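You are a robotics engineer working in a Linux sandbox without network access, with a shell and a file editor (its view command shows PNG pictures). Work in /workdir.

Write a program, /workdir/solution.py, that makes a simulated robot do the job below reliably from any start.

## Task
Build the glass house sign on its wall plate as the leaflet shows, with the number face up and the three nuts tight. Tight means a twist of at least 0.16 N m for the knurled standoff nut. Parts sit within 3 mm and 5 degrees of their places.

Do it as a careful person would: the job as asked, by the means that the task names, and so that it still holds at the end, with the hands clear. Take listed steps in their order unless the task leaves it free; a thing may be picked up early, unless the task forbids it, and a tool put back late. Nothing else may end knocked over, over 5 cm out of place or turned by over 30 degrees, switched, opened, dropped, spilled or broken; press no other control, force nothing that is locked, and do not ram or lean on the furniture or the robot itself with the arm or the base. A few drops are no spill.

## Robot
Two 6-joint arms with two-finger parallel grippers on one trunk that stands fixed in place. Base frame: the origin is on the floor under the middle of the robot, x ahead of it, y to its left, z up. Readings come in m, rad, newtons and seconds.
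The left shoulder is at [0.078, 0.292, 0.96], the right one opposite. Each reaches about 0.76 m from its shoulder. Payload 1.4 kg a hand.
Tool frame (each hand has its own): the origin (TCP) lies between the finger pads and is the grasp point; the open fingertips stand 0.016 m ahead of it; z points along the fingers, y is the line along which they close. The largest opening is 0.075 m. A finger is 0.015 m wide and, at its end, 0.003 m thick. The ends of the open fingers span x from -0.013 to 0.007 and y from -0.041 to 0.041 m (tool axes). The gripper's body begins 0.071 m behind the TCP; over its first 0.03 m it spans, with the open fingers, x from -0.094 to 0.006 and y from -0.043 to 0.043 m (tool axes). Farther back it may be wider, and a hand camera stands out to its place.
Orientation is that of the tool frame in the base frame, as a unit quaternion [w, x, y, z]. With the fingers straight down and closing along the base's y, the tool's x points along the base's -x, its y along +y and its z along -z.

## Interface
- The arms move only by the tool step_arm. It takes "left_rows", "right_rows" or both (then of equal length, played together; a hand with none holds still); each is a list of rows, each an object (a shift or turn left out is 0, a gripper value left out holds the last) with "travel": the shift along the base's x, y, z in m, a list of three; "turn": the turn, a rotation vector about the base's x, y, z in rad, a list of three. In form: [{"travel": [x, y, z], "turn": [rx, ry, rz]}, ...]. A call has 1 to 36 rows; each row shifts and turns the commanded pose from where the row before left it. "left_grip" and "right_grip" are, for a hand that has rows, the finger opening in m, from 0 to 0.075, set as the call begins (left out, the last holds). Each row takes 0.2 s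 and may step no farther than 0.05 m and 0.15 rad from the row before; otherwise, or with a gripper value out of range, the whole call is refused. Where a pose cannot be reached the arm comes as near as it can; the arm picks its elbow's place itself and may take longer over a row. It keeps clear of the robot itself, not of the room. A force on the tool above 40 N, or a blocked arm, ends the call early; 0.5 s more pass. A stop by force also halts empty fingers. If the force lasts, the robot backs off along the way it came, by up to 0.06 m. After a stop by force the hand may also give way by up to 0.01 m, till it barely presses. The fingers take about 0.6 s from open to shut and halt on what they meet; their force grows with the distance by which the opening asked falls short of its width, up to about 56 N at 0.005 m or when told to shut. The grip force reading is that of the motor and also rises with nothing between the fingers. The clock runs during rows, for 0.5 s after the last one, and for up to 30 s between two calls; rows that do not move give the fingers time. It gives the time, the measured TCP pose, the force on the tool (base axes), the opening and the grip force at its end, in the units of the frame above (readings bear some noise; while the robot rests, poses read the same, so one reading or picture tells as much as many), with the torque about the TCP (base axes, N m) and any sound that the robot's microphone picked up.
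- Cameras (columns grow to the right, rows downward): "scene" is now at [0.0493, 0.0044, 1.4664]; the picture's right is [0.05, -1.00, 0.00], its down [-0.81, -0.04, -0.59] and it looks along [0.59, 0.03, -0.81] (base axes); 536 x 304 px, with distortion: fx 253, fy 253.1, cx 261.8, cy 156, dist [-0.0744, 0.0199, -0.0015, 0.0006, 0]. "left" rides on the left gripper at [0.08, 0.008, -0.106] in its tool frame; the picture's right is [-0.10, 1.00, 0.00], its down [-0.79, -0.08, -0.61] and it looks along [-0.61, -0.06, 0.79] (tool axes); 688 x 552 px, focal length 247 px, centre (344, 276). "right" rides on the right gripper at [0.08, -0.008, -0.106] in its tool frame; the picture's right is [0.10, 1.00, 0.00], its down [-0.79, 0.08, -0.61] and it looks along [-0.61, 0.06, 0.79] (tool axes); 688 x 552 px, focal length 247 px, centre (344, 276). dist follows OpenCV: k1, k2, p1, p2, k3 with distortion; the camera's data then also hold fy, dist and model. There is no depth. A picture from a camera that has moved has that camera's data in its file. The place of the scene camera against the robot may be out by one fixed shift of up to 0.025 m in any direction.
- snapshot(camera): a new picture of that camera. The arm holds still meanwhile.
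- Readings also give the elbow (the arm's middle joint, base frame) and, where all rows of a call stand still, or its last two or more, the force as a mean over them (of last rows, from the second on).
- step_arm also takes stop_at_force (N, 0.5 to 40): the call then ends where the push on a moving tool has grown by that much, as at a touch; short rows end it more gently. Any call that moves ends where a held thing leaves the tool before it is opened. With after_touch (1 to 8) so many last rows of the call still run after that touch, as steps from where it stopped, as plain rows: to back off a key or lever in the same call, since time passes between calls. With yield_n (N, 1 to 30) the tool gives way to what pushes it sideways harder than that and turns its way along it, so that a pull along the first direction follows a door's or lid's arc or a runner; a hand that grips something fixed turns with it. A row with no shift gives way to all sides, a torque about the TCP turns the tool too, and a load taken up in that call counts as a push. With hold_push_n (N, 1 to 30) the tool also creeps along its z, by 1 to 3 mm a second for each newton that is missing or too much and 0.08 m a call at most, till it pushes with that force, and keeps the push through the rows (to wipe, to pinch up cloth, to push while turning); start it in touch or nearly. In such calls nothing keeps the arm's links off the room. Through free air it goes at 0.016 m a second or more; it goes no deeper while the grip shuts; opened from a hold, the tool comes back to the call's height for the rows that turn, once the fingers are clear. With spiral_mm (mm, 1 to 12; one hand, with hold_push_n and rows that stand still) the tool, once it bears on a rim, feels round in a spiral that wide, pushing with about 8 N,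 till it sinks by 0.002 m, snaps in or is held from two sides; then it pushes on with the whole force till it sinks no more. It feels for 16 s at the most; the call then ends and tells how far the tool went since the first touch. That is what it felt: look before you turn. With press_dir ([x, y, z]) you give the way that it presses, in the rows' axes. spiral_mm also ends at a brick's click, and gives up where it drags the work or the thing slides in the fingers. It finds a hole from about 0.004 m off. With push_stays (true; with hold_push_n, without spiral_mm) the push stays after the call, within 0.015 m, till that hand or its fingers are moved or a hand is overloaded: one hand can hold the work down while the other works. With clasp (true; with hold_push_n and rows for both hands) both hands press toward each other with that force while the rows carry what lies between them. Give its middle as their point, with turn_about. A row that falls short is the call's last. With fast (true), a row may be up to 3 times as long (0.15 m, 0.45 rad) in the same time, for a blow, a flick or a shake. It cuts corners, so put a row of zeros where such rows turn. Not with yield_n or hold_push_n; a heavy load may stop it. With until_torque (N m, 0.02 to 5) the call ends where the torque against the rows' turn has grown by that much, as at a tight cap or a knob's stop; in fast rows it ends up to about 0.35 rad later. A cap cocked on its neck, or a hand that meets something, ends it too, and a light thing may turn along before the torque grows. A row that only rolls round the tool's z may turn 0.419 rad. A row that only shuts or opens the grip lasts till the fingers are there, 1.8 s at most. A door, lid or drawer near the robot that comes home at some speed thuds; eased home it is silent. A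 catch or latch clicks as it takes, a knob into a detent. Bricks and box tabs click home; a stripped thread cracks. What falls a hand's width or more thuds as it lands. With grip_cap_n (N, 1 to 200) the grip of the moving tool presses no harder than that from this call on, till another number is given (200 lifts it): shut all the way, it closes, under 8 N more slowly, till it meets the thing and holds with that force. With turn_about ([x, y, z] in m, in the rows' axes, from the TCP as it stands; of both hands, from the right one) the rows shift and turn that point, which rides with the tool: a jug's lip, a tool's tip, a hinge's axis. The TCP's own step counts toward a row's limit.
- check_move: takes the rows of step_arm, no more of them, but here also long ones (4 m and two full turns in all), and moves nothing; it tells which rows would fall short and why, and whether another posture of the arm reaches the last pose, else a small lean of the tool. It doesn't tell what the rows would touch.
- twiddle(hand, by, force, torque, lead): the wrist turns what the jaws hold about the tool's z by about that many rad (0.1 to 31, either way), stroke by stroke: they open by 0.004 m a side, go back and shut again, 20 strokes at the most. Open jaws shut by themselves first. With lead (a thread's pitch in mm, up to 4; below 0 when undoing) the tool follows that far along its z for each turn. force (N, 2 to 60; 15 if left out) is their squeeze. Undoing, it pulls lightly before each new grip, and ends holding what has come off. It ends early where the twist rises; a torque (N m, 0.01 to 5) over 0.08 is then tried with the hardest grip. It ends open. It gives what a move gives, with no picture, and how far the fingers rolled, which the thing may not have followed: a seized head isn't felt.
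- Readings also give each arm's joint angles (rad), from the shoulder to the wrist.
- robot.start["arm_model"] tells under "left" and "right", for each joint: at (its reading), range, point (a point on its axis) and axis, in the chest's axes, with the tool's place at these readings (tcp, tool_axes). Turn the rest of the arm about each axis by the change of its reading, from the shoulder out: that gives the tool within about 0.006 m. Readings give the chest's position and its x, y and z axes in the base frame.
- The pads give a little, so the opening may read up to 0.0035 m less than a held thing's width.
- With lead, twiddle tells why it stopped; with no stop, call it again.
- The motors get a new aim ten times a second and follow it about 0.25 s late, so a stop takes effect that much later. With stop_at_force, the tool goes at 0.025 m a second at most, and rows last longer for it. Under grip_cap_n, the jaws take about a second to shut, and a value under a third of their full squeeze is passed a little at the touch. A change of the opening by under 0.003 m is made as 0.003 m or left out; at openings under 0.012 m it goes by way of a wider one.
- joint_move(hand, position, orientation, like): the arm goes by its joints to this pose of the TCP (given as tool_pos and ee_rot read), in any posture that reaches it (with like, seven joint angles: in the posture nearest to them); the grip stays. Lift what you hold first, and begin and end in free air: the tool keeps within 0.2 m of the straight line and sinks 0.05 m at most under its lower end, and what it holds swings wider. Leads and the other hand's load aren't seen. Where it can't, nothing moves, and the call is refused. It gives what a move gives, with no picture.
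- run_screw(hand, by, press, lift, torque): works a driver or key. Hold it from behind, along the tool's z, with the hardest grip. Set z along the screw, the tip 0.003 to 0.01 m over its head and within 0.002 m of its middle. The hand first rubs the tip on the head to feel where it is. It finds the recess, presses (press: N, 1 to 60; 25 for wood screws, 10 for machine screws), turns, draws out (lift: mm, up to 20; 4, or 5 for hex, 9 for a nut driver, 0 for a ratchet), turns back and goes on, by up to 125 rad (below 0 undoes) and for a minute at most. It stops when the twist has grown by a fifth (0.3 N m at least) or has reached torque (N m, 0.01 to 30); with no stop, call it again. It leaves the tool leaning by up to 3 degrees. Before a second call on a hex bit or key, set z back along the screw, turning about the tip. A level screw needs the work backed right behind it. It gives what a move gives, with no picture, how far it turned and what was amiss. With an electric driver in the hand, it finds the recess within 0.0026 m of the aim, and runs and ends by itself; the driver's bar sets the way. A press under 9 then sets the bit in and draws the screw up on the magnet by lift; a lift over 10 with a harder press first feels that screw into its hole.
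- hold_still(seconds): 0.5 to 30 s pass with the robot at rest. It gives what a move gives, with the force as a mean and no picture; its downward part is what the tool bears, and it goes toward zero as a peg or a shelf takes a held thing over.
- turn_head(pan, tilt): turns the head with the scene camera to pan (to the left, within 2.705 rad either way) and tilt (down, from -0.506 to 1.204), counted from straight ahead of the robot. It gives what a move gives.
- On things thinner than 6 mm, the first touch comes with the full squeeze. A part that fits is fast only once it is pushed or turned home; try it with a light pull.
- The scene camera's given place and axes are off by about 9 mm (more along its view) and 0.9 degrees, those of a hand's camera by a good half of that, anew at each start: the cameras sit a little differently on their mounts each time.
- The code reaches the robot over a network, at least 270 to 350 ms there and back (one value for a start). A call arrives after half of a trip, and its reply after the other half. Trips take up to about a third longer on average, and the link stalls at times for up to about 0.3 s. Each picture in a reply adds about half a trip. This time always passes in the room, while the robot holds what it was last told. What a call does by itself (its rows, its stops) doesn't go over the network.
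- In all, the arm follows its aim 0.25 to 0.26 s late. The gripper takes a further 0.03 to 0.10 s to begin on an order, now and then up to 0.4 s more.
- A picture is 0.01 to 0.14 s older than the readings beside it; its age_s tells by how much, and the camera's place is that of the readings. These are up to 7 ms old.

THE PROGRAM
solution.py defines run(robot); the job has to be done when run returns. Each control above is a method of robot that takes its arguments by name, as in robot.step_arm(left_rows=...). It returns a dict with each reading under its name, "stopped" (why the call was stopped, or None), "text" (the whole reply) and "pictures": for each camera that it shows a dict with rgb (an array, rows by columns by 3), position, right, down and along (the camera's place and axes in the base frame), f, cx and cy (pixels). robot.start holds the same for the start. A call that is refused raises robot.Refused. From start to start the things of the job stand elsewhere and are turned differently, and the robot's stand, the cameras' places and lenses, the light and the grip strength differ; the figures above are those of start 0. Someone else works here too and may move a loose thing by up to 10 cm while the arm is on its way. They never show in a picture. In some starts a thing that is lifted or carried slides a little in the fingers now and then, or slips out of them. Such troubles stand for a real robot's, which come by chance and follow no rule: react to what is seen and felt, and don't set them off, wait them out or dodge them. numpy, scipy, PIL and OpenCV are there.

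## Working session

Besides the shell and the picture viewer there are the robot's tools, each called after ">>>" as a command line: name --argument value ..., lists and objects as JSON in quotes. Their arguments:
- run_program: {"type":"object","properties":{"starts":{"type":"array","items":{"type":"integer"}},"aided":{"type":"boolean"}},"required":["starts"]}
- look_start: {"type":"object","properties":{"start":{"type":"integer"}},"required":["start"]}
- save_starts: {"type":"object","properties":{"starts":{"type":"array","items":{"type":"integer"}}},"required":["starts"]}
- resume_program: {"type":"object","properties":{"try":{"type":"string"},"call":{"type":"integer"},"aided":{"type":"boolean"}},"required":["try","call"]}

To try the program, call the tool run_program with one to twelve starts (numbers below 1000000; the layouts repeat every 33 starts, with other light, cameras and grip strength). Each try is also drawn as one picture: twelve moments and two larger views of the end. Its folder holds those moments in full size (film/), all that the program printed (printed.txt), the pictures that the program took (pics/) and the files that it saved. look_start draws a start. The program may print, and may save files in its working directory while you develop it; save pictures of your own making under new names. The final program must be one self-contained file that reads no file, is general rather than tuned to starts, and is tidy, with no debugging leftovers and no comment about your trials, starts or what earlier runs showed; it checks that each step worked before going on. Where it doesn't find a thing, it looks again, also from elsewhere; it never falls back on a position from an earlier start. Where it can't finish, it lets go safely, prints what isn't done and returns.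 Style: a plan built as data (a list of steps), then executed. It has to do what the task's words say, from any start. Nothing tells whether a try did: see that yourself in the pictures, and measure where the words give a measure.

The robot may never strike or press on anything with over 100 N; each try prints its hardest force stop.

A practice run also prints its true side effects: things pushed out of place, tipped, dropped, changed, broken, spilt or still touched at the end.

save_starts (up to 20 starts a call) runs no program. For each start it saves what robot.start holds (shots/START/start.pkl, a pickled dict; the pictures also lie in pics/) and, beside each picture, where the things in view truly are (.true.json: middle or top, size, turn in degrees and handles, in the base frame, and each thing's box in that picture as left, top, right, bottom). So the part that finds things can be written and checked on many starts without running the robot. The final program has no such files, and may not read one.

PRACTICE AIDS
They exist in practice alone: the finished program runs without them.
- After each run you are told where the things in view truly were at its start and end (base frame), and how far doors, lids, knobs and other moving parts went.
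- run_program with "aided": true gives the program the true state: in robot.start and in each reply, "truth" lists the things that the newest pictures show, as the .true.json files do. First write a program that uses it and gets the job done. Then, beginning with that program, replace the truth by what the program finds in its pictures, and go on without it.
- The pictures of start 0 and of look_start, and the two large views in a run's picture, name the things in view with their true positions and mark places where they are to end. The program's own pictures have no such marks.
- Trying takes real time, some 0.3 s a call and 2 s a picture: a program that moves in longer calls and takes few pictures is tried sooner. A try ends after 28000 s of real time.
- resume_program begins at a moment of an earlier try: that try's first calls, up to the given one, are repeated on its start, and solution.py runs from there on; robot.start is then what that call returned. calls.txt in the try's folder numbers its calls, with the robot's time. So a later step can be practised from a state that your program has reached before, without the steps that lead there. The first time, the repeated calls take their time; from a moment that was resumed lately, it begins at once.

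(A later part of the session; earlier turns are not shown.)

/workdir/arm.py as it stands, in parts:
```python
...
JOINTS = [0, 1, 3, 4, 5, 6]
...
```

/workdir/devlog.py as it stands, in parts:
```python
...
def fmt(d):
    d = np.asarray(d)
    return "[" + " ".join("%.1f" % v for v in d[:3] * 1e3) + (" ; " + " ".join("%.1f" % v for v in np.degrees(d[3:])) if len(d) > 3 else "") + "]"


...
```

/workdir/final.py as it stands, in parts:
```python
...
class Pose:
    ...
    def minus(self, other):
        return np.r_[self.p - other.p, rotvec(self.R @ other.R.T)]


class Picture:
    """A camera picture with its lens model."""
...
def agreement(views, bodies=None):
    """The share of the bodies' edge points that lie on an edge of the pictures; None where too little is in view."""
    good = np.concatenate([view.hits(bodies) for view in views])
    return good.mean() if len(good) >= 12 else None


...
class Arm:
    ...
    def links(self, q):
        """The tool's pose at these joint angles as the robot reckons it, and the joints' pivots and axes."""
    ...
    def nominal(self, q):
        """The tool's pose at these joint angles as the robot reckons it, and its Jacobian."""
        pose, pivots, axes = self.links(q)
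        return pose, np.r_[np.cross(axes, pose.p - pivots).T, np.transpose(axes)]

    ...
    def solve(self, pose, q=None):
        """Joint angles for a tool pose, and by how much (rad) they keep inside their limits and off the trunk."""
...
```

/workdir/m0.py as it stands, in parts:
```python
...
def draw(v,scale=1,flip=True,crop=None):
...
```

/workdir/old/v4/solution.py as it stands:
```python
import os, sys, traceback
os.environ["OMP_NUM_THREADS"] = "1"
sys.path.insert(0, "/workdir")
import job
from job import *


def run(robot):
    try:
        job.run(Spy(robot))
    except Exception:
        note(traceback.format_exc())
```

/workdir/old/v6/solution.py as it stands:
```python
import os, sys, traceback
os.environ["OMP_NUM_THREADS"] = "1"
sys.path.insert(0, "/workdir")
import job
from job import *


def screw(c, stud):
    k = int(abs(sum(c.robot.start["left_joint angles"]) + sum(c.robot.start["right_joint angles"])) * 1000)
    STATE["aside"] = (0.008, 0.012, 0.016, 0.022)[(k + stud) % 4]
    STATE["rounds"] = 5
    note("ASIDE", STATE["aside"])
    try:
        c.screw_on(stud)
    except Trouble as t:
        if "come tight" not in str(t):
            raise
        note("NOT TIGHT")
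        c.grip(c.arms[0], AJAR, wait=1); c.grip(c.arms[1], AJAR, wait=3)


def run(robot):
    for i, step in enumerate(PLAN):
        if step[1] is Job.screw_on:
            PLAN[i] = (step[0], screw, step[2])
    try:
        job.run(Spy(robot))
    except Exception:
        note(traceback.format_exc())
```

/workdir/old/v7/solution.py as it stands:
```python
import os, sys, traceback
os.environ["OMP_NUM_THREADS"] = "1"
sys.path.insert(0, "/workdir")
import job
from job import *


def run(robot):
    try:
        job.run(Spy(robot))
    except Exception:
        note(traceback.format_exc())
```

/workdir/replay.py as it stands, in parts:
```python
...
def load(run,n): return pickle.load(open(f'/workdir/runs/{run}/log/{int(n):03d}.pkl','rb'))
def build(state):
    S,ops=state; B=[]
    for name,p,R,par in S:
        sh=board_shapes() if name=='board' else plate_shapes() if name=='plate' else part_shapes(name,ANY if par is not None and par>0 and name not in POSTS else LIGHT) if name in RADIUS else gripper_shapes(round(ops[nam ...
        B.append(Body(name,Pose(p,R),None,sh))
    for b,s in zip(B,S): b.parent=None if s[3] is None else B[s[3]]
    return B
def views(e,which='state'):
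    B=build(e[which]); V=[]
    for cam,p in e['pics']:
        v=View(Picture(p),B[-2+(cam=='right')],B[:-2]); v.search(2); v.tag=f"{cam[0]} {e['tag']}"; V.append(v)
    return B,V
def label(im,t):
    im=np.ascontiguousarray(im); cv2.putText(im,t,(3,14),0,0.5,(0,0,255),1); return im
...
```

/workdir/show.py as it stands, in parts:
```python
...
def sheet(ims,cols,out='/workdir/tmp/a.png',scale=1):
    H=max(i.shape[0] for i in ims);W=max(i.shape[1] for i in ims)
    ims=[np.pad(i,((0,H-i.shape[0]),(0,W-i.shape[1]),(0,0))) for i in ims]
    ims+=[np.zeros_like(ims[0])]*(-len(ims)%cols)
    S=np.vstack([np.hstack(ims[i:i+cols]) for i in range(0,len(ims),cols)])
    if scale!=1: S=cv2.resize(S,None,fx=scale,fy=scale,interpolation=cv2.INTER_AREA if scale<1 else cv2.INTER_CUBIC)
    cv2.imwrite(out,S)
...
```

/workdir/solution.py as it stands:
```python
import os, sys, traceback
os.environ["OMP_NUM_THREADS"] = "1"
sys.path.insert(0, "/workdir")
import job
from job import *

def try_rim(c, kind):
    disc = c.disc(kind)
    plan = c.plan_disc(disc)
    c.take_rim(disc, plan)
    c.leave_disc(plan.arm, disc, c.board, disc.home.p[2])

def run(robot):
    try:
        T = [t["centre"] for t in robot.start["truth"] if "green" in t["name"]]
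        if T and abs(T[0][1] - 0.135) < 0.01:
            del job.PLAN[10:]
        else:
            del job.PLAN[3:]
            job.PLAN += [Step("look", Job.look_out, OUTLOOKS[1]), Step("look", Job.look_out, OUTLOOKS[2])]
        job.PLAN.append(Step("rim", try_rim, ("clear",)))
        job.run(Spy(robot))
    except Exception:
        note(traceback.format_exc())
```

>>> run_program --starts '[102,100,101,116,112,105,103,127,130,106]' --aided true

```text
start 102: the program ran to its end; ended at 440 s after 228 calls; force stops 0; side effects: none; picture: runs/029_start102/film.png
truly, at the start (base frame, m): green drilled disc middle [0.62, 0.135, 0.822], turned -90.0 degrees; clear number disc middle [0.62, -0.335, 0.822], turned -90.0 degrees; long standoff barrel middle [0.47, 0.106, 0.774], turned 0.0 degrees; short standoff barrel middle [0.47, -0.05, 0.768], turned 0.0 degrees; white nylon bush middle [0.47, -0.15, 0.772], turned 0.0 degrees; long standoff barrel middle [0.47, 0.158, 0.774], turned 0.0 degrees; short standoff barrel middle [0.47, 0.002, 0.768], turned 0.0 degrees; white nylon bush middle [0.47, -0.202, 0.772], turned 0.0 degrees; long standoff barrel middle [0.47, 0.21, 0.774], turned 0.0 degrees; short standoff barrel middle [0.47, 0.054, 0.768], turned 0.0 degrees; white nylon bush middle [0.47, -0.254, 0.772], turned 0.0 degrees; knurled standoff nut middle [0.47, -0.306, 0.767], turned 0.0 degrees; knurled standoff nut middle [0.47, -0.358, 0.767], turned 0.0 degrees; knurled standoff nut middle [0.47, -0.41, 0.767], turned 0.0 degrees
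truly, at the end (base frame, m): green drilled disc middle [0.598, -0.099, 0.846], turned -90.0 degrees; clear number disc middle [0.661, -0.373, 0.808], turned -140.0 degrees; short standoff barrel middle [0.65, -0.1, 0.857], turned -13.0 degrees; white nylon bush middle [0.47, -0.15, 0.772], turned 0.0 degrees; long standoff barrel middle [0.574, -0.057, 0.83], turned -15.0 degrees; short standoff barrel middle [0.575, -0.056, 0.857], turned -11.0 degrees; white nylon bush middle [0.47, -0.202, 0.772], turned 0.0 degrees; long standoff barrel middle [0.575, -0.143, 0.83], turned -34.0 degrees; short standoff barrel middle [0.574, -0.143, 0.857], turned -23.0 degrees; white nylon bush middle [0.47, -0.254, 0.772], turned 0.0 degrees; knurled standoff nut middle [0.47, -0.306, 0.767], turned 0.0 degrees; knurled standoff nut middle [0.47, -0.358, 0.767], turned 0.0 degrees; knurled standoff nut middle [0.47, -0.41, 0.767], turned 0.0 degrees; steel wall plate middle [0.612, -0.1, 0.847], turned -90.0 degrees; sign work board middle [0.58, -0.1, 0.78], turned -90.0 degrees
long barrel on stud 1: the long has slipped out of the fingers
long barrel on stud 3: the long is not where it should be
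rim: the fingers have missed the clear disc
rim: 
rim: 
rim: 
Not done: rim

start 100: the program ran to its end; ended at 78 s after 35 calls; force stops 0; side effects: none; picture: runs/029_start100/film.png
truly, at the start (base frame, m): green drilled disc middle [0.52, 0.235, 0.822], turned -90.0 degrees; clear number disc middle [0.52, -0.235, 0.822], turned -90.0 degrees; long standoff barrel middle [0.37, 0.206, 0.774], turned 0.0 degrees; short standoff barrel middle [0.37, 0.05, 0.768], turned 0.0 degrees; white nylon bush middle [0.37, -0.05, 0.772], turned 0.0 degrees; long standoff barrel middle [0.37, 0.258, 0.774], turned 0.0 degrees; short standoff barrel middle [0.37, 0.102, 0.768], turned 0.0 degrees; white nylon bush middle [0.37, -0.102, 0.772], turned 0.0 degrees; long standoff barrel middle [0.37, 0.31, 0.774], turned 0.0 degrees; short standoff barrel middle [0.37, 0.154, 0.768], turned 0.0 degrees; white nylon bush middle [0.37, -0.154, 0.772], turned 0.0 degrees; knurled standoff nut middle [0.37, -0.206, 0.767], turned 0.0 degrees; knurled standoff nut middle [0.37, -0.258, 0.767], turned 0.0 degrees; knurled standoff nut middle [0.37, -0.31, 0.767], turned 0.0 degrees; steel wall plate middle [0.512, 0.0, 0.847], turned -90.0 degrees; sign work board middle [0.48, 0.0, 0.78], turned -90.0 degrees
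truly, at the end (base frame, m): green drilled disc middle [0.52, 0.235, 0.822], turned -90.0 degrees; clear number disc middle [0.52, -0.235, 0.822], turned -90.0 degrees; long standoff barrel middle [0.37, 0.206, 0.774], turned 0.0 degrees; short standoff barrel middle [0.37, 0.05, 0.768], turned 0.0 degrees; white nylon bush middle [0.37, -0.05, 0.772], turned 0.0 degrees; long standoff barrel middle [0.37, 0.258, 0.774], turned 0.0 degrees; short standoff barrel middle [0.37, 0.102, 0.768], turned 0.0 degrees; white nylon bush middle [0.37, -0.102, 0.772], turned 0.0 degrees; long standoff barrel middle [0.37, 0.31, 0.774], turned 0.0 degrees; short standoff barrel middle [0.37, 0.154, 0.768], turned 0.0 degrees; white nylon bush middle [0.37, -0.154, 0.772], turned 0.0 degrees; knurled standoff nut middle [0.37, -0.206, 0.767], turned 0.0 degrees; knurled standoff nut middle [0.37, -0.258, 0.767], turned 0.0 degrees; knurled standoff nut middle [0.37, -0.31, 0.767], turned 0.0 degrees; steel wall plate middle [0.512, 0.0, 0.847], turned -90.0 degrees
The sign is built and its nuts are tight.

start 101: the program ran to its end; ended at 90 s after 36 calls; force stops 0; side effects: none; picture: runs/029_start101/film.png
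truly, at the start (base frame, m): green drilled disc middle [0.57, 0.235, 0.822], turned -90.0 degrees; clear number disc middle [0.57, -0.235, 0.822], turned -90.0 degrees; long standoff barrel middle [0.42, 0.206, 0.774], turned 0.0 degrees; short standoff barrel middle [0.42, 0.05, 0.768], turned 0.0 degrees; white nylon bush middle [0.42, -0.05, 0.772], turned 0.0 degrees; long standoff barrel middle [0.42, 0.258, 0.774], turned 0.0 degrees; short standoff barrel middle [0.42, 0.102, 0.768], turned 0.0 degrees; white nylon bush middle [0.42, -0.102, 0.772], turned 0.0 degrees; long standoff barrel middle [0.42, 0.31, 0.774], turned 0.0 degrees; short standoff barrel middle [0.42, 0.154, 0.768], turned 0.0 degrees; white nylon bush middle [0.42, -0.154, 0.772], turned 0.0 degrees; knurled standoff nut middle [0.42, -0.206, 0.767], turned 0.0 degrees; knurled standoff nut middle [0.42, -0.258, 0.767], turned 0.0 degrees; knurled standoff nut middle [0.42, -0.31, 0.767], turned 0.0 degrees; steel wall plate middle [0.562, 0.0, 0.847], turned -90.0 degrees; sign work board middle [0.53, 0.0, 0.78], turned -90.0 degrees
truly, at the end (base frame, m): green drilled disc middle [0.57, 0.235, 0.822], turned -90.0 degrees; clear number disc middle [0.57, -0.235, 0.822], turned -90.0 degrees; long standoff barrel middle [0.42, 0.206, 0.774], turned 0.0 degrees; short standoff barrel middle [0.42, 0.05, 0.768], turned 0.0 degrees; white nylon bush middle [0.42, -0.05, 0.772], turned 0.0 degrees; long standoff barrel middle [0.42, 0.258, 0.774], turned 0.0 degrees; short standoff barrel middle [0.42, 0.102, 0.768], turned 0.0 degrees; white nylon bush middle [0.42, -0.102, 0.772], turned 0.0 degrees; long standoff barrel middle [0.42, 0.31, 0.774], turned 0.0 degrees; short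 standoff barrel middle [0.42, 0.154, 0.768], turned 0.0 degrees; white nylon bush middle [0.42, -0.154, 0.772], turned 0.0 degrees; knurled standoff nut middle [0.42, -0.206, 0.767], turned 0.0 degrees; knurled standoff nut middle [0.42, -0.258, 0.767], turned 0.0 degrees; knurled standoff nut middle [0.42, -0.31, 0.767], turned 0.0 degrees; steel wall plate middle [0.562, 0.0, 0.847], turned -90.0 degrees
The sign is built and its nuts are tight.

start 116: the program ran to its end; ended at 73 s after 39 calls; force stops 0; side effects: none; picture: runs/029_start116/film.png
truly, at the start (base frame, m): green drilled disc middle [0.62, 0.185, 0.822], turned -90.0 degrees; clear number disc middle [0.62, -0.285, 0.822], turned -90.0 degrees; long standoff barrel middle [0.47, 0.156, 0.774], turned 0.0 degrees; short standoff barrel middle [0.47, 0.0, 0.768], turned 0.0 degrees; white nylon bush middle [0.47, -0.1, 0.772], turned 0.0 degrees; long standoff barrel middle [0.47, 0.208, 0.774], turned 0.0 degrees; short standoff barrel middle [0.47, 0.052, 0.768], turned 0.0 degrees; white nylon bush middle [0.47, -0.152, 0.772], turned 0.0 degrees; long standoff barrel middle [0.47, 0.26, 0.774], turned 0.0 degrees; short standoff barrel middle [0.47, 0.104, 0.768], turned 0.0 degrees; white nylon bush middle [0.47, -0.204, 0.772], turned 0.0 degrees; knurled standoff nut middle [0.47, -0.256, 0.767], turned 0.0 degrees; knurled standoff nut middle [0.47, -0.308, 0.767], turned 0.0 degrees; knurled standoff nut middle [0.47, -0.36, 0.767], turned 0.0 degrees; steel wall plate middle [0.612, -0.05, 0.847], turned -90.0 degrees; sign work board middle [0.58, -0.05, 0.78], turned -90.0 degrees
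truly, at the end (base frame, m): green drilled disc middle [0.62, 0.185, 0.822], turned -90.0 degrees; clear number disc middle [0.62, -0.285, 0.822], turned -90.0 degrees; long standoff barrel middle [0.47, 0.156, 0.774], turned 0.0 degrees; short standoff barrel middle [0.47, 0.0, 0.768], turned 0.0 degrees; white nylon bush middle [0.47, -0.1, 0.772], turned 0.0 degrees; long standoff barrel middle [0.47, 0.208, 0.774], turned 0.0 degrees; short standoff barrel middle [0.47, 0.052, 0.768], turned 0.0 degrees; white nylon bush middle [0.47, -0.152, 0.772], turned 0.0 degrees; long standoff barrel middle [0.47, 0.26, 0.774], turned 0.0 degrees; short standoff barrel middle [0.47, 0.104, 0.768], turned 0.0 degrees; white nylon bush middle [0.47, -0.204, 0.772], turned 0.0 degrees; knurled standoff nut middle [0.47, -0.256, 0.767], turned 0.0 degrees; knurled standoff nut middle [0.47, -0.308, 0.767], turned 0.0 degrees; knurled standoff nut middle [0.47, -0.36, 0.767], turned 0.0 degrees
The sign is built and its nuts are tight.

start 112: the program ran to its end; ended at 66 s after 35 calls; force stops 0; side effects: none; picture: runs/029_start112/film.png
truly, at the start (base frame, m): green drilled disc middle [0.62, 0.235, 0.822], turned -90.0 degrees; clear number disc middle [0.62, -0.235, 0.822], turned -90.0 degrees; long standoff barrel middle [0.47, 0.206, 0.774], turned 0.0 degrees; short standoff barrel middle [0.47, 0.05, 0.768], turned 0.0 degrees; white nylon bush middle [0.47, -0.05, 0.772], turned 0.0 degrees; long standoff barrel middle [0.47, 0.258, 0.774], turned 0.0 degrees; short standoff barrel middle [0.47, 0.102, 0.768], turned 0.0 degrees; white nylon bush middle [0.47, -0.102, 0.772], turned 0.0 degrees; long standoff barrel middle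 [0.47, 0.31, 0.774], turned 0.0 degrees; short standoff barrel middle [0.47, 0.154, 0.768], turned 0.0 degrees; white nylon bush middle [0.47, -0.154, 0.772], turned 0.0 degrees; knurled standoff nut middle [0.47, -0.206, 0.767], turned 0.0 degrees; knurled standoff nut middle [0.47, -0.258, 0.767], turned 0.0 degrees; knurled standoff nut middle [0.47, -0.31, 0.767], turned 0.0 degrees
truly, at the end (base frame, m): green drilled disc middle [0.62, 0.235, 0.822], turned -90.0 degrees; clear number disc middle [0.62, -0.235, 0.822], turned -90.0 degrees; long standoff barrel middle [0.47, 0.206, 0.774], turned 0.0 degrees; short standoff barrel middle [0.47, 0.05, 0.768], turned 0.0 degrees; white nylon bush middle [0.47, -0.05, 0.772], turned 0.0 degrees; long standoff barrel middle [0.47, 0.258, 0.774], turned 0.0 degrees; short standoff barrel middle [0.47, 0.102, 0.768], turned 0.0 degrees; white nylon bush middle [0.47, -0.102, 0.772], turned 0.0 degrees; long standoff barrel middle [0.47, 0.31, 0.774], turned 0.0 degrees; short standoff barrel middle [0.47, 0.154, 0.768], turned 0.0 degrees; white nylon bush middle [0.47, -0.154, 0.772], turned 0.0 degrees; knurled standoff nut middle [0.47, -0.206, 0.767], turned 0.0 degrees; knurled standoff nut middle [0.47, -0.258, 0.767], turned 0.0 degrees; knurled standoff nut middle [0.47, -0.31, 0.767], turned 0.0 degrees
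The sign is built and its nuts are tight.

start 105: the program ran to its end; ended at 70 s after 36 calls; force stops 0; side effects: none; picture: runs/029_start105/film.png
truly, at the start (base frame, m): green drilled disc middle [0.62, 0.335, 0.822], turned -90.0 degrees; clear number disc middle [0.62, -0.135, 0.822], turned -90.0 degrees; long standoff barrel middle [0.47, 0.306, 0.774], turned 0.0 degrees; short standoff barrel middle [0.47, 0.15, 0.768], turned 0.0 degrees; white nylon bush middle [0.47, 0.05, 0.772], turned 0.0 degrees; long standoff barrel middle [0.47, 0.358, 0.774], turned 0.0 degrees; short standoff barrel middle [0.47, 0.202, 0.768], turned 0.0 degrees; white nylon bush middle [0.47, -0.002, 0.772], turned 0.0 degrees; long standoff barrel middle [0.47, 0.41, 0.774], turned 0.0 degrees; short standoff barrel middle [0.47, 0.254, 0.768], turned 0.0 degrees; white nylon bush middle [0.47, -0.054, 0.772], turned 0.0 degrees; knurled standoff nut middle [0.47, -0.106, 0.767], turned 0.0 degrees; knurled standoff nut middle [0.47, -0.158, 0.767], turned 0.0 degrees; knurled standoff nut middle [0.47, -0.21, 0.767], turned 0.0 degrees; steel wall plate middle [0.612, 0.1, 0.847], turned -90.0 degrees; sign work board middle [0.58, 0.1, 0.78], turned -90.0 degrees
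truly, at the end (base frame, m): green drilled disc middle [0.62, 0.335, 0.822], turned -90.0 degrees; clear number disc middle [0.62, -0.135, 0.822], turned -90.0 degrees; long standoff barrel middle [0.47, 0.306, 0.774], turned 0.0 degrees; short standoff barrel middle [0.47, 0.15, 0.768], turned 0.0 degrees; white nylon bush middle [0.47, 0.05, 0.772], turned 0.0 degrees; long standoff barrel middle [0.47, 0.358, 0.774], turned 0.0 degrees; short standoff barrel middle [0.47, 0.202, 0.768], turned 0.0 degrees; white nylon bush middle [0.47, -0.002, 0.772], turned 0.0 degrees; long standoff barrel middle [0.47, 0.41, 0.774], turned 0.0 degrees; short standoff barrel middle [0.47, 0.254, 0.768], turned 0.0 degrees; white nylon bush middle [0.47, -0.054, 0.772], turned 0.0 degrees; knurled standoff nut middle [0.47, -0.106, 0.767], turned 0.0 degrees; knurled standoff nut middle [0.47, -0.158, 0.767], turned 0.0 degrees; knurled standoff nut middle [0.47, -0.21, 0.767], turned 0.0 degrees; steel wall plate middle [0.612, 0.1, 0.847], turned -90.0 degrees; sign work board middle [0.58, 0.1, 0.78], turned -90.0 degrees
The sign is built and its nuts are tight.

start 103: the program ran to its end; ended at 73 s after 40 calls; force stops 0; side effects: none; picture: runs/029_start103/film.png
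truly, at the start (base frame, m): green drilled disc middle [0.67, 0.185, 0.822], turned -90.0 degrees; clear number disc middle [0.67, -0.285, 0.822], turned -90.0 degrees; long standoff barrel middle [0.52, 0.156, 0.774], turned 0.0 degrees; short standoff barrel middle [0.52, 0.0, 0.768], turned 0.0 degrees; white nylon bush middle [0.52, -0.1, 0.772], turned 0.0 degrees; long standoff barrel middle [0.52, 0.208, 0.774], turned 0.0 degrees; short standoff barrel middle [0.52, 0.052, 0.768], turned 0.0 degrees; white nylon bush middle [0.52, -0.152, 0.772], turned 0.0 degrees; long standoff barrel middle [0.52, 0.26, 0.774], turned 0.0 degrees; short standoff barrel middle [0.52, 0.104, 0.768], turned 0.0 degrees; white nylon bush middle [0.52, -0.204, 0.772], turned 0.0 degrees; knurled standoff nut middle [0.52, -0.256, 0.767], turned 0.0 degrees; knurled standoff nut middle [0.52, -0.308, 0.767], turned 0.0 degrees; knurled standoff nut middle [0.52, -0.36, 0.767], turned 0.0 degrees
truly, at the end (base frame, m): green drilled disc middle [0.67, 0.185, 0.822], turned -90.0 degrees; clear number disc middle [0.67, -0.285, 0.822], turned -90.0 degrees; long standoff barrel middle [0.52, 0.156, 0.774], turned 0.0 degrees; short standoff barrel middle [0.52, 0.0, 0.768], turned 0.0 degrees; white nylon bush middle [0.52, -0.1, 0.772], turned 0.0 degrees; long standoff barrel middle [0.52, 0.208, 0.774], turned 0.0 degrees; short standoff barrel middle [0.52, 0.052, 0.768], turned 0.0 degrees; white nylon bush middle [0.52, -0.152, 0.772], turned 0.0 degrees; long standoff barrel middle [0.52, 0.26, 0.774], turned 0.0 degrees; short standoff barrel middle [0.52, 0.104, 0.768], turned 0.0 degrees; white nylon bush middle [0.52, -0.204, 0.772], turned 0.0 degrees;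 knurled standoff nut middle [0.52, -0.256, 0.767], turned 0.0 degrees; knurled standoff nut middle [0.52, -0.308, 0.767], turned 0.0 degrees; knurled standoff nut middle [0.52, -0.36, 0.767], turned 0.0 degrees
The sign is built and its nuts are tight.

start 127: the program ran to its end; ended at 68 s after 35 calls; force stops 0; side effects: none; picture: runs/029_start127/film.png
truly, at the start (base frame, m): green drilled disc middle [0.67, 0.235, 0.822], turned -90.0 degrees; clear number disc middle [0.67, -0.235, 0.822], turned -90.0 degrees; long standoff barrel middle [0.52, 0.206, 0.774], turned 0.0 degrees; short standoff barrel middle [0.52, 0.05, 0.768], turned 0.0 degrees; white nylon bush middle [0.52, -0.05, 0.772], turned 0.0 degrees; long standoff barrel middle [0.52, 0.258, 0.774], turned 0.0 degrees; short standoff barrel middle [0.52, 0.102, 0.768], turned 0.0 degrees; white nylon bush middle [0.52, -0.102, 0.772], turned 0.0 degrees; long standoff barrel middle [0.52, 0.31, 0.774], turned 0.0 degrees; short standoff barrel middle [0.52, 0.154, 0.768], turned 0.0 degrees; white nylon bush middle [0.52, -0.154, 0.772], turned 0.0 degrees; knurled standoff nut middle [0.52, -0.206, 0.767], turned 0.0 degrees; knurled standoff nut middle [0.52, -0.258, 0.767], turned 0.0 degrees; knurled standoff nut middle [0.52, -0.31, 0.767], turned 0.0 degrees; steel wall plate middle [0.662, 0.0, 0.847], turned -90.0 degrees; sign work board middle [0.63, 0.0, 0.78], turned -90.0 degrees
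truly, at the end (base frame, m): green drilled disc middle [0.67, 0.235, 0.822], turned -90.0 degrees; clear number disc middle [0.67, -0.235, 0.822], turned -90.0 degrees; long standoff barrel middle [0.52, 0.206, 0.774], turned 0.0 degrees; short standoff barrel middle [0.52, 0.05, 0.768], turned 0.0 degrees; white nylon bush middle [0.52, -0.05, 0.772], turned 0.0 degrees; long standoff barrel middle [0.52, 0.258, 0.774], turned 0.0 degrees; short standoff barrel middle [0.52, 0.102, 0.768], turned 0.0 degrees; white nylon bush middle [0.52, -0.102, 0.772], turned 0.0 degrees; long standoff barrel middle [0.52, 0.31, 0.774], turned 0.0 degrees; short standoff barrel middle [0.52, 0.154, 0.768], turned 0.0 degrees; white nylon bush middle [0.52, -0.154, 0.772], turned 0.0 degrees; knurled standoff nut middle [0.52, -0.206, 0.767], turned 0.0 degrees; knurled standoff nut middle [0.52, -0.258, 0.767], turned 0.0 degrees; knurled standoff nut middle [0.52, -0.31, 0.767], turned 0.0 degrees
The sign is built and its nuts are tight.

start 130: the program ran to its end; ended at 76 s after 39 calls; force stops 0; side effects: none; picture: runs/029_start130/film.png
truly, at the start (base frame, m): green drilled disc middle [0.67, 0.335, 0.822], turned -90.0 degrees; clear number disc middle [0.67, -0.135, 0.822], turned -90.0 degrees; long standoff barrel middle [0.52, 0.306, 0.774], turned 0.0 degrees; short standoff barrel middle [0.52, 0.15, 0.768], turned 0.0 degrees; white nylon bush middle [0.52, 0.05, 0.772], turned 0.0 degrees; long standoff barrel middle [0.52, 0.358, 0.774], turned 0.0 degrees; short standoff barrel middle [0.52, 0.202, 0.768], turned 0.0 degrees; white nylon bush middle [0.52, -0.002, 0.772], turned 0.0 degrees; long standoff barrel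 middle [0.52, 0.41, 0.774], turned 0.0 degrees; short standoff barrel middle [0.52, 0.254, 0.768], turned 0.0 degrees; white nylon bush middle [0.52, -0.054, 0.772], turned 0.0 degrees; knurled standoff nut middle [0.52, -0.106, 0.767], turned 0.0 degrees; knurled standoff nut middle [0.52, -0.158, 0.767], turned 0.0 degrees; knurled standoff nut middle [0.52, -0.21, 0.767], turned 0.0 degrees
truly, at the end (base frame, m): green drilled disc middle [0.67, 0.335, 0.822], turned -90.0 degrees; clear number disc middle [0.67, -0.135, 0.822], turned -90.0 degrees; long standoff barrel middle [0.52, 0.306, 0.774], turned 0.0 degrees; short standoff barrel middle [0.52, 0.15, 0.768], turned 0.0 degrees; white nylon bush middle [0.52, 0.05, 0.772], turned 0.0 degrees; long standoff barrel middle [0.52, 0.358, 0.774], turned 0.0 degrees; short standoff barrel middle [0.52, 0.202, 0.768], turned 0.0 degrees; white nylon bush middle [0.52, -0.002, 0.772], turned 0.0 degrees; long standoff barrel middle [0.52, 0.41, 0.774], turned 0.0 degrees; short standoff barrel middle [0.52, 0.254, 0.768], turned 0.0 degrees; white nylon bush middle [0.52, -0.054, 0.772], turned 0.0 degrees; knurled standoff nut middle [0.52, -0.106, 0.767], turned 0.0 degrees; knurled standoff nut middle [0.52, -0.158, 0.767], turned 0.0 degrees; knurled standoff nut middle [0.52, -0.21, 0.767], turned 0.0 degrees
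The sign is built and its nuts are tight.

start 106: the program ran to its end; ended at 88 s after 38 calls; force stops 0; side effects: none; picture: runs/029_start106/film.png
truly, at the start (base frame, m): green drilled disc middle [0.57, 0.285, 0.822], turned -90.0 degrees; clear number disc middle [0.57, -0.185, 0.822], turned -90.0 degrees; long standoff barrel middle [0.42, 0.256, 0.774], turned 0.0 degrees; short standoff barrel middle [0.42, 0.1, 0.768], turned 0.0 degrees; white nylon bush middle [0.42, 0.0, 0.772], turned 0.0 degrees; long standoff barrel middle [0.42, 0.308, 0.774], turned 0.0 degrees; short standoff barrel middle [0.42, 0.152, 0.768], turned 0.0 degrees; white nylon bush middle [0.42, -0.052, 0.772], turned 0.0 degrees; long standoff barrel middle [0.42, 0.36, 0.774], turned 0.0 degrees; short standoff barrel middle [0.42, 0.204, 0.768], turned 0.0 degrees; white nylon bush middle [0.42, -0.104, 0.772], turned 0.0 degrees; knurled standoff nut middle [0.42, -0.156, 0.767], turned 0.0 degrees; knurled standoff nut middle [0.42, -0.208, 0.767], turned 0.0 degrees; knurled standoff nut middle [0.42, -0.26, 0.767], turned 0.0 degrees; steel wall plate middle [0.562, 0.05, 0.847], turned -90.0 degrees; sign work board middle [0.53, 0.05, 0.78], turned -90.0 degrees
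truly, at the end (base frame, m): green drilled disc middle [0.57, 0.285, 0.822], turned -90.0 degrees; clear number disc middle [0.57, -0.185, 0.822], turned -90.0 degrees; long standoff barrel middle [0.42, 0.256, 0.774], turned 0.0 degrees; short standoff barrel middle [0.42, 0.1, 0.768], turned 0.0 degrees; white nylon bush middle [0.42, 0.0, 0.772], turned 0.0 degrees; long standoff barrel middle [0.42, 0.308, 0.774], turned 0.0 degrees; short standoff barrel middle [0.42, 0.152, 0.768], turned 0.0 degrees; white nylon bush middle [0.42, -0.052, 0.772], turned 0.0 degrees; long standoff barrel middle [0.42, 0.36, 0.774], turned 0.0 degrees; short standoff barrel middle [0.42, 0.204, 0.768], turned 0.0 degrees; white nylon bush middle [0.42, -0.104, 0.772], turned 0.0 degrees; knurled standoff nut middle [0.42, -0.156, 0.767], turned 0.0 degrees; knurled standoff nut middle [0.42, -0.208, 0.767], turned 0.0 degrees; knurled standoff nut middle [0.42, -0.26, 0.767], turned 0.0 degrees; steel wall plate middle [0.562, 0.05, 0.847], turned -90.0 degrees
The sign is built and its nuts are tight.
```

```bash
cd /workdir; export OMP_NUM_THREADS=1; cp solution.py dev_rim.py; cp old/v9/solution_028.py solution.py; sed -n '/## 10 rim/,/TROUBLE/p' runs/029_start102/dev.txt | cut -c1-260; for d in runs/029_*; do echo $d; sed -n '/ rim$/,$p' $d/dev.txt | grep -E "look#|trials|hold" | cut -c1-140; done
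```

```text
## 10 rim
   hold 0.1047 0 right 50 30 90 0.07 0.08
look#63 disc hover | clear [-0.1 0.4 0.0 ; -0.0 -0.0 -0.0] 0.60 | right [4.6 4.6 -1.3 ; 0.1 0.0 -0.5] 0.66
  trials 0.28 0.37 0.37 0.37 0.36 0.37 0.38 0.38
look#64 disc near | clear [0.0 -0.0 -0.0 ; -0.0 -0.0 -0.0] 0.41 | right [-0.3 5.7 -8.6 ; 1.8 2.6 0.3] 0.47
  settle right [0.2 -6.0 3.7] [0.4 0.2 8.8] [0.2 0.1 -1.2]
look#65 disc at | right [7.3 -0.6 10.3 ; -1.5 -2.5 -0.9] 0.45
  settle right [-11.9 3.7 -16.3] [-1.5 0.5 -5.6] [1.0 0.2 2.2] [1.4 0.1 4.1] [1.6 0.1 2.8] [0.5 0.7 0.9]
  rim true [  55 -270   55] y-153 t40 opening 0.0
TROUBLE rim the fingers have missed the clear disc 429.0
runs/029_start100
   hold 0.1047 0 right 60 50 90 0.08 0.07
look#5 disc hover | clear [-0.0 0.1 -0.0 ; -0.0 0.0 -0.0] 0.54 | right [3.8 1.1 -0.1 ; -0.0 -0.1 -0.6] 0.54
look#6 disc near | clear [0.0 0.0 -0.0 ; 0.0 -0.0 -0.0] 0.06 | right [0.1 1.0 0.2 ; 0.1 0.2 0.2] 0.50
look#7 disc at | right [0.2 0.7 1.1 ; 0.1 0.3 -0.2] 0.45
runs/029_start101
   hold 0.1047 0 right 60 50 -90 0.08 0.08
look#5 disc hover | clear [-0.2 0.1 0.0 ; -0.0 -0.0 -0.0] 0.77 | right [3.9 2.7 -0.3 ; 0.2 0.3 0.2] 0.69
look#6 disc near | clear [0.0 0.0 0.0 ; -0.0 0.0 -0.0] 0.66 | right [-0.2 1.2 0.7 ; 0.1 0.0 0.1] 0.68
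look#7 disc at | right [0.0 1.1 -1.3 ; 0.1 0.2 0.0] 0.59
runs/029_start102
   hold 0.1047 0 right 50 30 90 0.07 0.08
look#63 disc hover | clear [-0.1 0.4 0.0 ; -0.0 -0.0 -0.0] 0.60 | right [4.6 4.6 -1.3 ; 0.1 0.0 -0.5] 0.66
  trials 0.28 0.37 0.37 0.37 0.36 0.37 0.38 0.38
look#64 disc near | clear [0.0 -0.0 -0.0 ; -0.0 -0.0 -0.0] 0.41 | right [-0.3 5.7 -8.6 ; 1.8 2.6 0.3] 0.47
look#65 disc at | right [7.3 -0.6 10.3 ; -1.5 -2.5 -0.9] 0.45
runs/029_start103
   hold 0.1047 0 right 40 0 90 0.08 0.08
look#5 disc hover | clear [0.0 0.2 0.0 ; -0.0 0.0 -0.0] 0.78 | right [2.6 -1.1 0.3 ; 0.4 0.1 -0.4] 0.75
look#6 disc near | clear [0.0 -0.0 0.0 ; -0.0 -0.0 -0.0] 0.58 | right [1.9 1.0 0.7 ; 0.1 -0.0 0.2] 0.62
look#7 disc at | right [-0.5 0.7 -0.5 ; 0.1 0.1 0.1] 0.68
runs/029_start105
   hold 0.1047 0 right 45 0 90 0.08 0.08
look#5 disc hover | clear [0.1 0.0 0.0 ; -0.0 -0.0 -0.0] 0.70 | right [3.6 0.8 0.4 ; 0.3 0.2 -0.6] 0.68
look#6 disc near | clear [0.0 -0.1 -0.0 ; 0.0 -0.0 0.0] 0.38 | right [1.2 -0.1 -0.0 ; 0.0 -0.1 0.3] 0.62
look#7 disc at | right [-0.1 0.7 -0.2 ; -0.1 0.2 0.1] 0.54
runs/029_start106
   hold 0.1047 0 right 65 40 90 0.08 0.08
look#5 disc hover | clear [-0.0 0.1 0.0 ; -0.0 0.0 -0.0] 0.43 | right [0.4 1.2 1.0 ; -0.2 -0.6 0.1] 0.55
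look#6 disc near | clear [-0.0 -0.0 0.0 ; -0.0 0.0 0.0] 0.06 | right [0.5 1.1 0.5 ; 0.1 0.2 -0.0] 0.44
look#7 disc at | right [3.2 -1.3 -1.4 ; 0.3 0.7 -0.7] 0.50
runs/029_start112
   hold 0.1047 1 right 40 0 90 0.08 0.08
look#5 disc hover | clear [0.1 -0.0 0.0 ; -0.0 0.0 0.0] 0.79 | right [3.3 0.5 1.2 ; 0.3 0.2 0.2] 0.75
look#6 disc near | clear [0.0 -0.0 -0.0 ; -0.0 -0.0 -0.0] 0.74 | right [-0.3 0.8 0.9 ; 0.0 -0.1 0.2] 0.70
look#7 disc at | right [-0.2 0.3 -0.4 ; -0.0 0.1 0.1] 0.73
runs/029_start116
   hold 0.1047 0 right 55 10 90 0.08 0.08
look#5 disc hover | clear [-0.2 0.2 0.0 ; -0.0 0.0 -0.0] 0.44 | right [3.7 -1.5 2.1 ; -0.2 -0.5 -0.3] 0.60
look#6 disc near | clear [-0.1 0.0 0.0 ; -0.0 -0.0 -0.0] 0.59 | right [0.6 2.1 0.3 ; 0.2 0.3 0.2] 0.55
look#7 disc at | right [0.0 -0.0 0.1 ; 0.2 0.2 0.1] 0.50
runs/029_start127
   hold 0.1047 0 right 35 0 90 0.08 0.08
look#5 disc hover | clear [0.3 0.1 0.0 ; -0.0 0.0 0.0] 0.83 | right [3.3 -0.0 1.3 ; 0.3 -0.1 0.3] 0.77
look#6 disc near | clear [-0.0 -0.0 0.0 ; -0.0 0.0 -0.0] 0.95 | right [0.6 0.7 -0.1 ; 0.1 0.0 0.0] 0.86
look#7 disc at | right [0.2 -0.3 0.3 ; 0.0 0.0 0.1] 0.86
runs/029_start130
   hold 0.1047 0 right 40 0 90 0.08 0.08
look#5 disc hover | clear [-0.0 -0.0 -0.0 ; -0.0 0.0 0.0] 0.73 | right [1.0 -1.4 0.9 ; 0.5 0.5 -0.3] 0.57
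look#6 disc near | clear [-0.0 -0.0 0.0 ; -0.0 -0.0 -0.0] 0.97 | right [2.5 0.3 -1.1 ; 0.0 0.2 -0.2] 0.56
look#7 disc at | right [0.8 1.8 0.1 ; 0.0 -0.1 0.2] 0.58
```

```bash
cd /workdir; export OMP_NUM_THREADS=1; cat > t_side.py <<'E'
from replay import *
ims=[]
for run,n,which in [a.split(':') for a in sys.argv[2:]]:
    B,V=views(load(run,n),which)
    im=draw(V[0],2)
    ims.append(label(im[360:1104,400:1376],f'{run} {n} {which} %.2f'%agreement(V)))
sheet(ims,2,scale=float(sys.argv[1]))
E
python t_side.py 0.85 029_start102:63:state 029_start102:64:before 029_start102:64:state 029_start106:6:state
```

```text
(no output)
```

View /workdir/tmp/a.png

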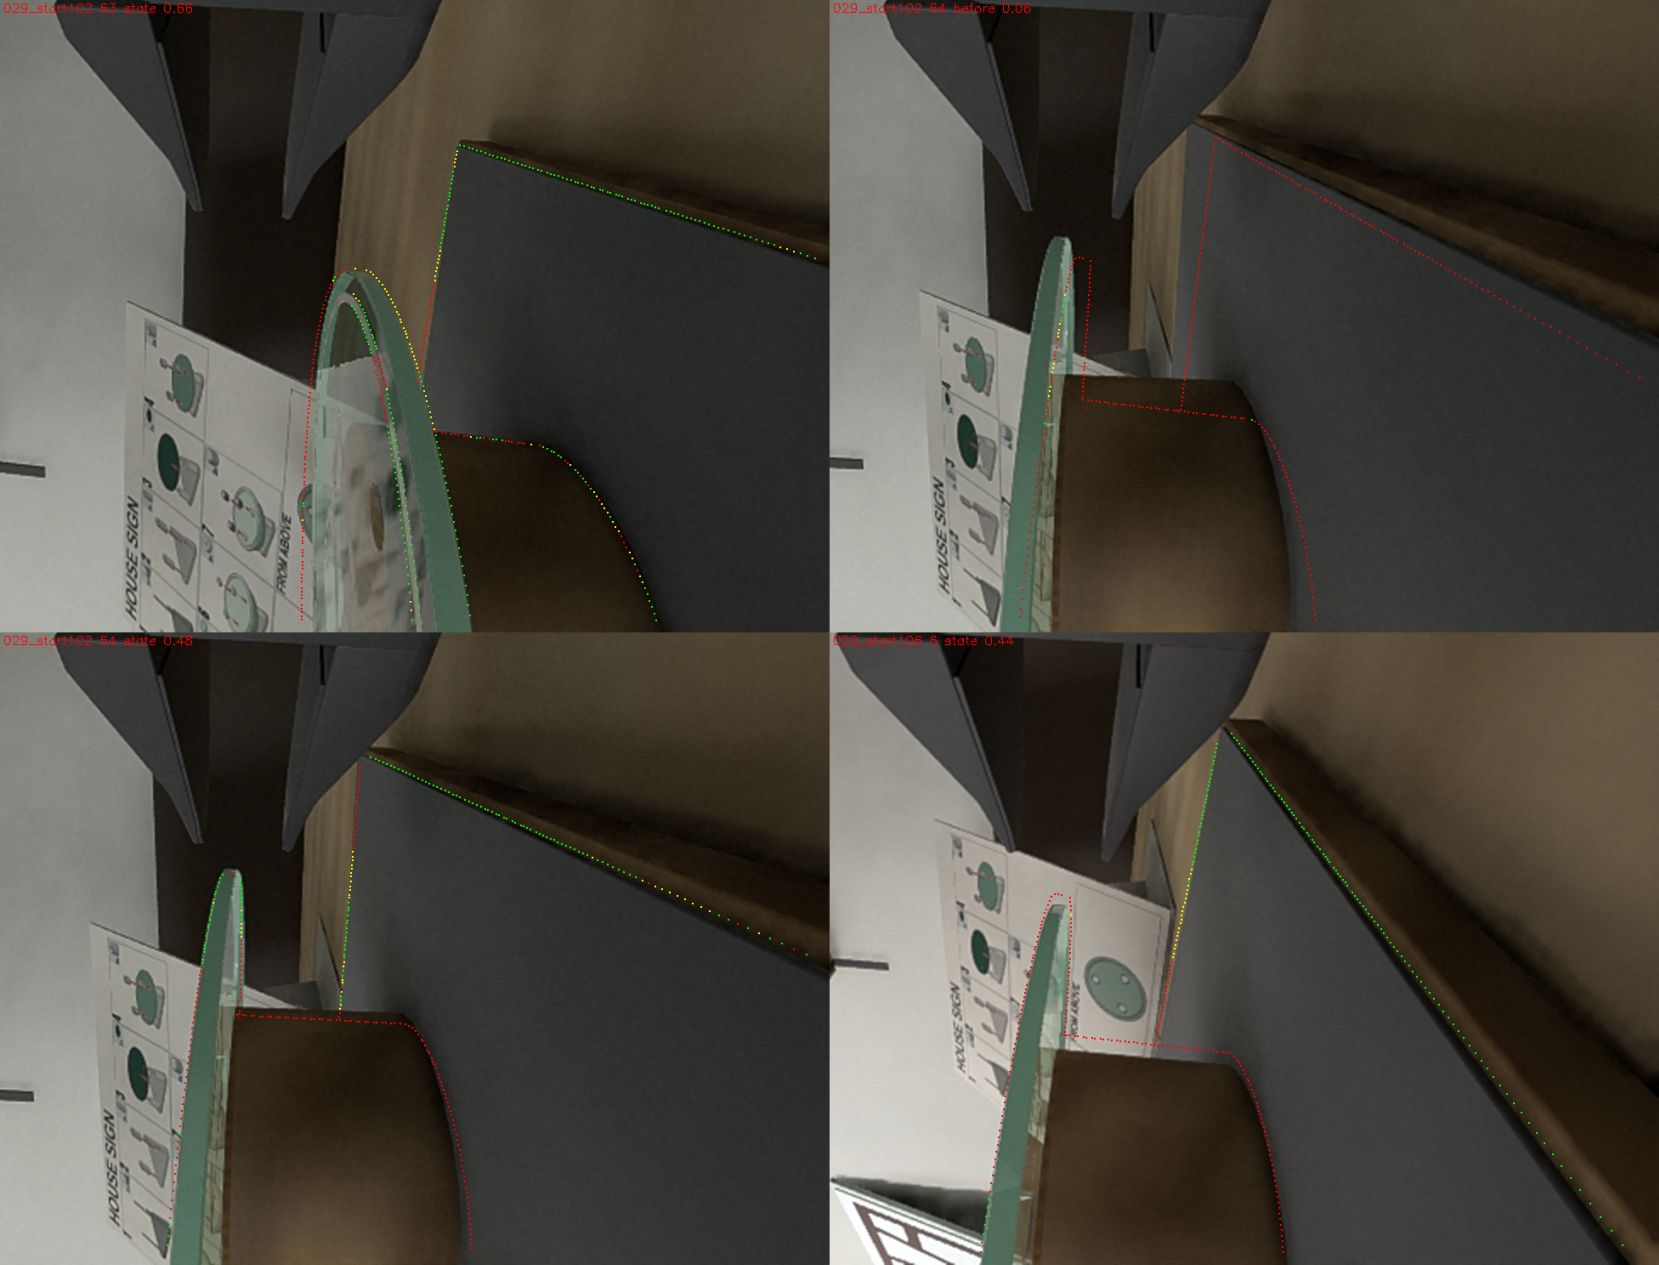

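```bash
cd /workdir; export OMP_NUM_THREADS=1; python - <<'E'
from replay import *
import devlog
from devlog import fmt
c,_=pickle.load(open('runs/029_start102/ck_09.pkl','rb')); a=c.arms[1]
print(np.degrees(a.limits).round(0).T)
for n in (62,63,64,65):
    e=load('029_start102',n); r=e['reply']
    q=np.array(r['right_joint angles'])[JOINTS]
    p=[x for k,x in e['pics'] if k=='right'][-1]
    print(n,r['time'],np.degrees(q).round(1),r['right_force'],r['right_wrist_torque'],r['right_tool_pos'],r['right_elbow'],p.get('age_s'))
    B=build(e['state']); t=B[-3].pose; nom,J=a.nominal(q)
    cam=Picture(p).given; print('   true-nominal',fmt(t.minus(nom)),'joint eq',np.degrees(np.linalg.solve(J,t.minus(nom))).round(1),'cam given vs reply',fmt((nom.inv()@cam).minus(a.camera.pose)))
    print('   pivots',np.round(a.links(q)[1],3).tolist())
E
grep -n "!!" runs/029_start102/dev.txt | tail -5;  tail -28 runs/029_start102/calls.txt | tr '\n' ';'
```

```text
[[-148.  -88.    2.  -88.    2. -118.]
 [ 173.  118.  175.   88.  178.  118.]]
62 373.6 [16.2 28.7 96.1  7.  87.3 -1.9] [-1.6, 0.3, -1.2] [0.03, -0.07, -0.02] [0.5688, -0.146, 0.9075] [0.2009, -0.2591, 1.1909] 0.016
   true-nominal [3.2 -2.4 -8.4 ; -1.2 2.2 -2.8] joint eq [ 0.4  2.3 -3.   3.1  2.7  1.8] cam given vs reply [-0.8 -0.4 2.9 ; 0.1 0.5 0.0]
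   pivots [[0.06, -0.3, 0.919], [0.079, -0.294, 0.96], [0.201, -0.259, 1.192], [0.427, -0.193, 1.101], [0.505, -0.17, 1.081], [0.505, -0.169, 1.028]]
63 409.5 [-31.9  86.7  42.  -39.8   6.8  85.5] [-3.3, 3.2, 1.3] [-0.05, -0.09, -0.03] [0.6274, -0.4529, 0.8664] [0.3009, -0.4501, 0.9749] 0.035
   true-nominal [29.2 10.4 -3.8 ; 2.8 3.8 -2.5] joint eq [  2.3   5.7 -11.5   8.5   4.7   2. ] cam given vs reply [-1.7 0.3 2.4 ; 0.1 0.3 0.0]
   pivots [[0.06, -0.3, 0.919], [0.077, -0.311, 0.96], [0.301, -0.45, 0.975], [0.495, -0.571, 0.869], [0.557, -0.61, 0.91], [0.58, -0.583, 0.87]]
64 412.1 [-32.4  97.6  30.  -44.2   5.2  91.4] [-8.6, 7.2, 5.0] [-0.05, -0.12, -0.04] [0.6214, -0.4556, 0.8297] [0.2981, -0.451, 0.925] 0.043
   true-nominal [29.0 15.2 -10.6 ; 4.8 6.3 -2.1] joint eq [  2.7   9.3 -17.8  15.1   4.8   1.3] cam given vs reply [-1.0 -0.2 2.3 ; 0.1 0.2 0.8]
   pivots [[0.06, -0.3, 0.919], [0.077, -0.311, 0.96], [0.298, -0.451, 0.925], [0.493, -0.574, 0.823], [0.551, -0.611, 0.871], [0.577, -0.586, 0.832]]
65 419.4 [-31.2  79.7  68.8 -62.5   6.9  87.6] [7.1, -5.3, -2.7] [-0.01, 0.06, 0.07] [0.5839, -0.4182, 0.8315] [0.2989, -0.445, 1.0072] 0.018
   true-nominal [34.4 6.0 7.5 ; 1.8 1.7 -3.2] joint eq [ 2.3  2.2 -7.1  5.2  5.6  2.1] cam given vs reply [-4.5 4.5 4.3 ; -0.0 -0.4 -0.8]
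   pivots [[0.06, -0.3, 0.919], [0.077, -0.31, 0.96], [0.299, -0.445, 1.007], [0.453, -0.538, 0.83], [0.513, -0.575, 0.874], [0.537, -0.549, 0.835]]
19:   !! 46.3 ['stopped in row 5 (right hand): the held thing left the tool; the commanded pose is now the measured one']
201 364.1 s step_arm;202 364.5 s snapshot;203 365.0 s snapshot;204 367.6 s step_arm;205 367.9 s snapshot;206 368.4 s snapshot;207 371.3 s step_arm;208 373.6 s step_arm;209 373.9 s snapshot;210 374.5 s snapshot;211 409.5 s step_arm;212 409.9 s snapshot;213 412.1 s step_arm;214 412.4 s snapshot;215 415.9 s step_arm;216 417.3 s step_arm;217 419.4 s step_arm;218 419.8 s snapshot;219 422.4 s step_arm;220 423.6 s step_arm;221 424.6 s step_arm;222 425.9 s step_arm;223 427.0 s step_arm;224 429.0 s step_arm;225 430.7 s step_arm;226 433.5 s step_arm;227 435.4 s step_arm;228 440.3 s step_arm;
```

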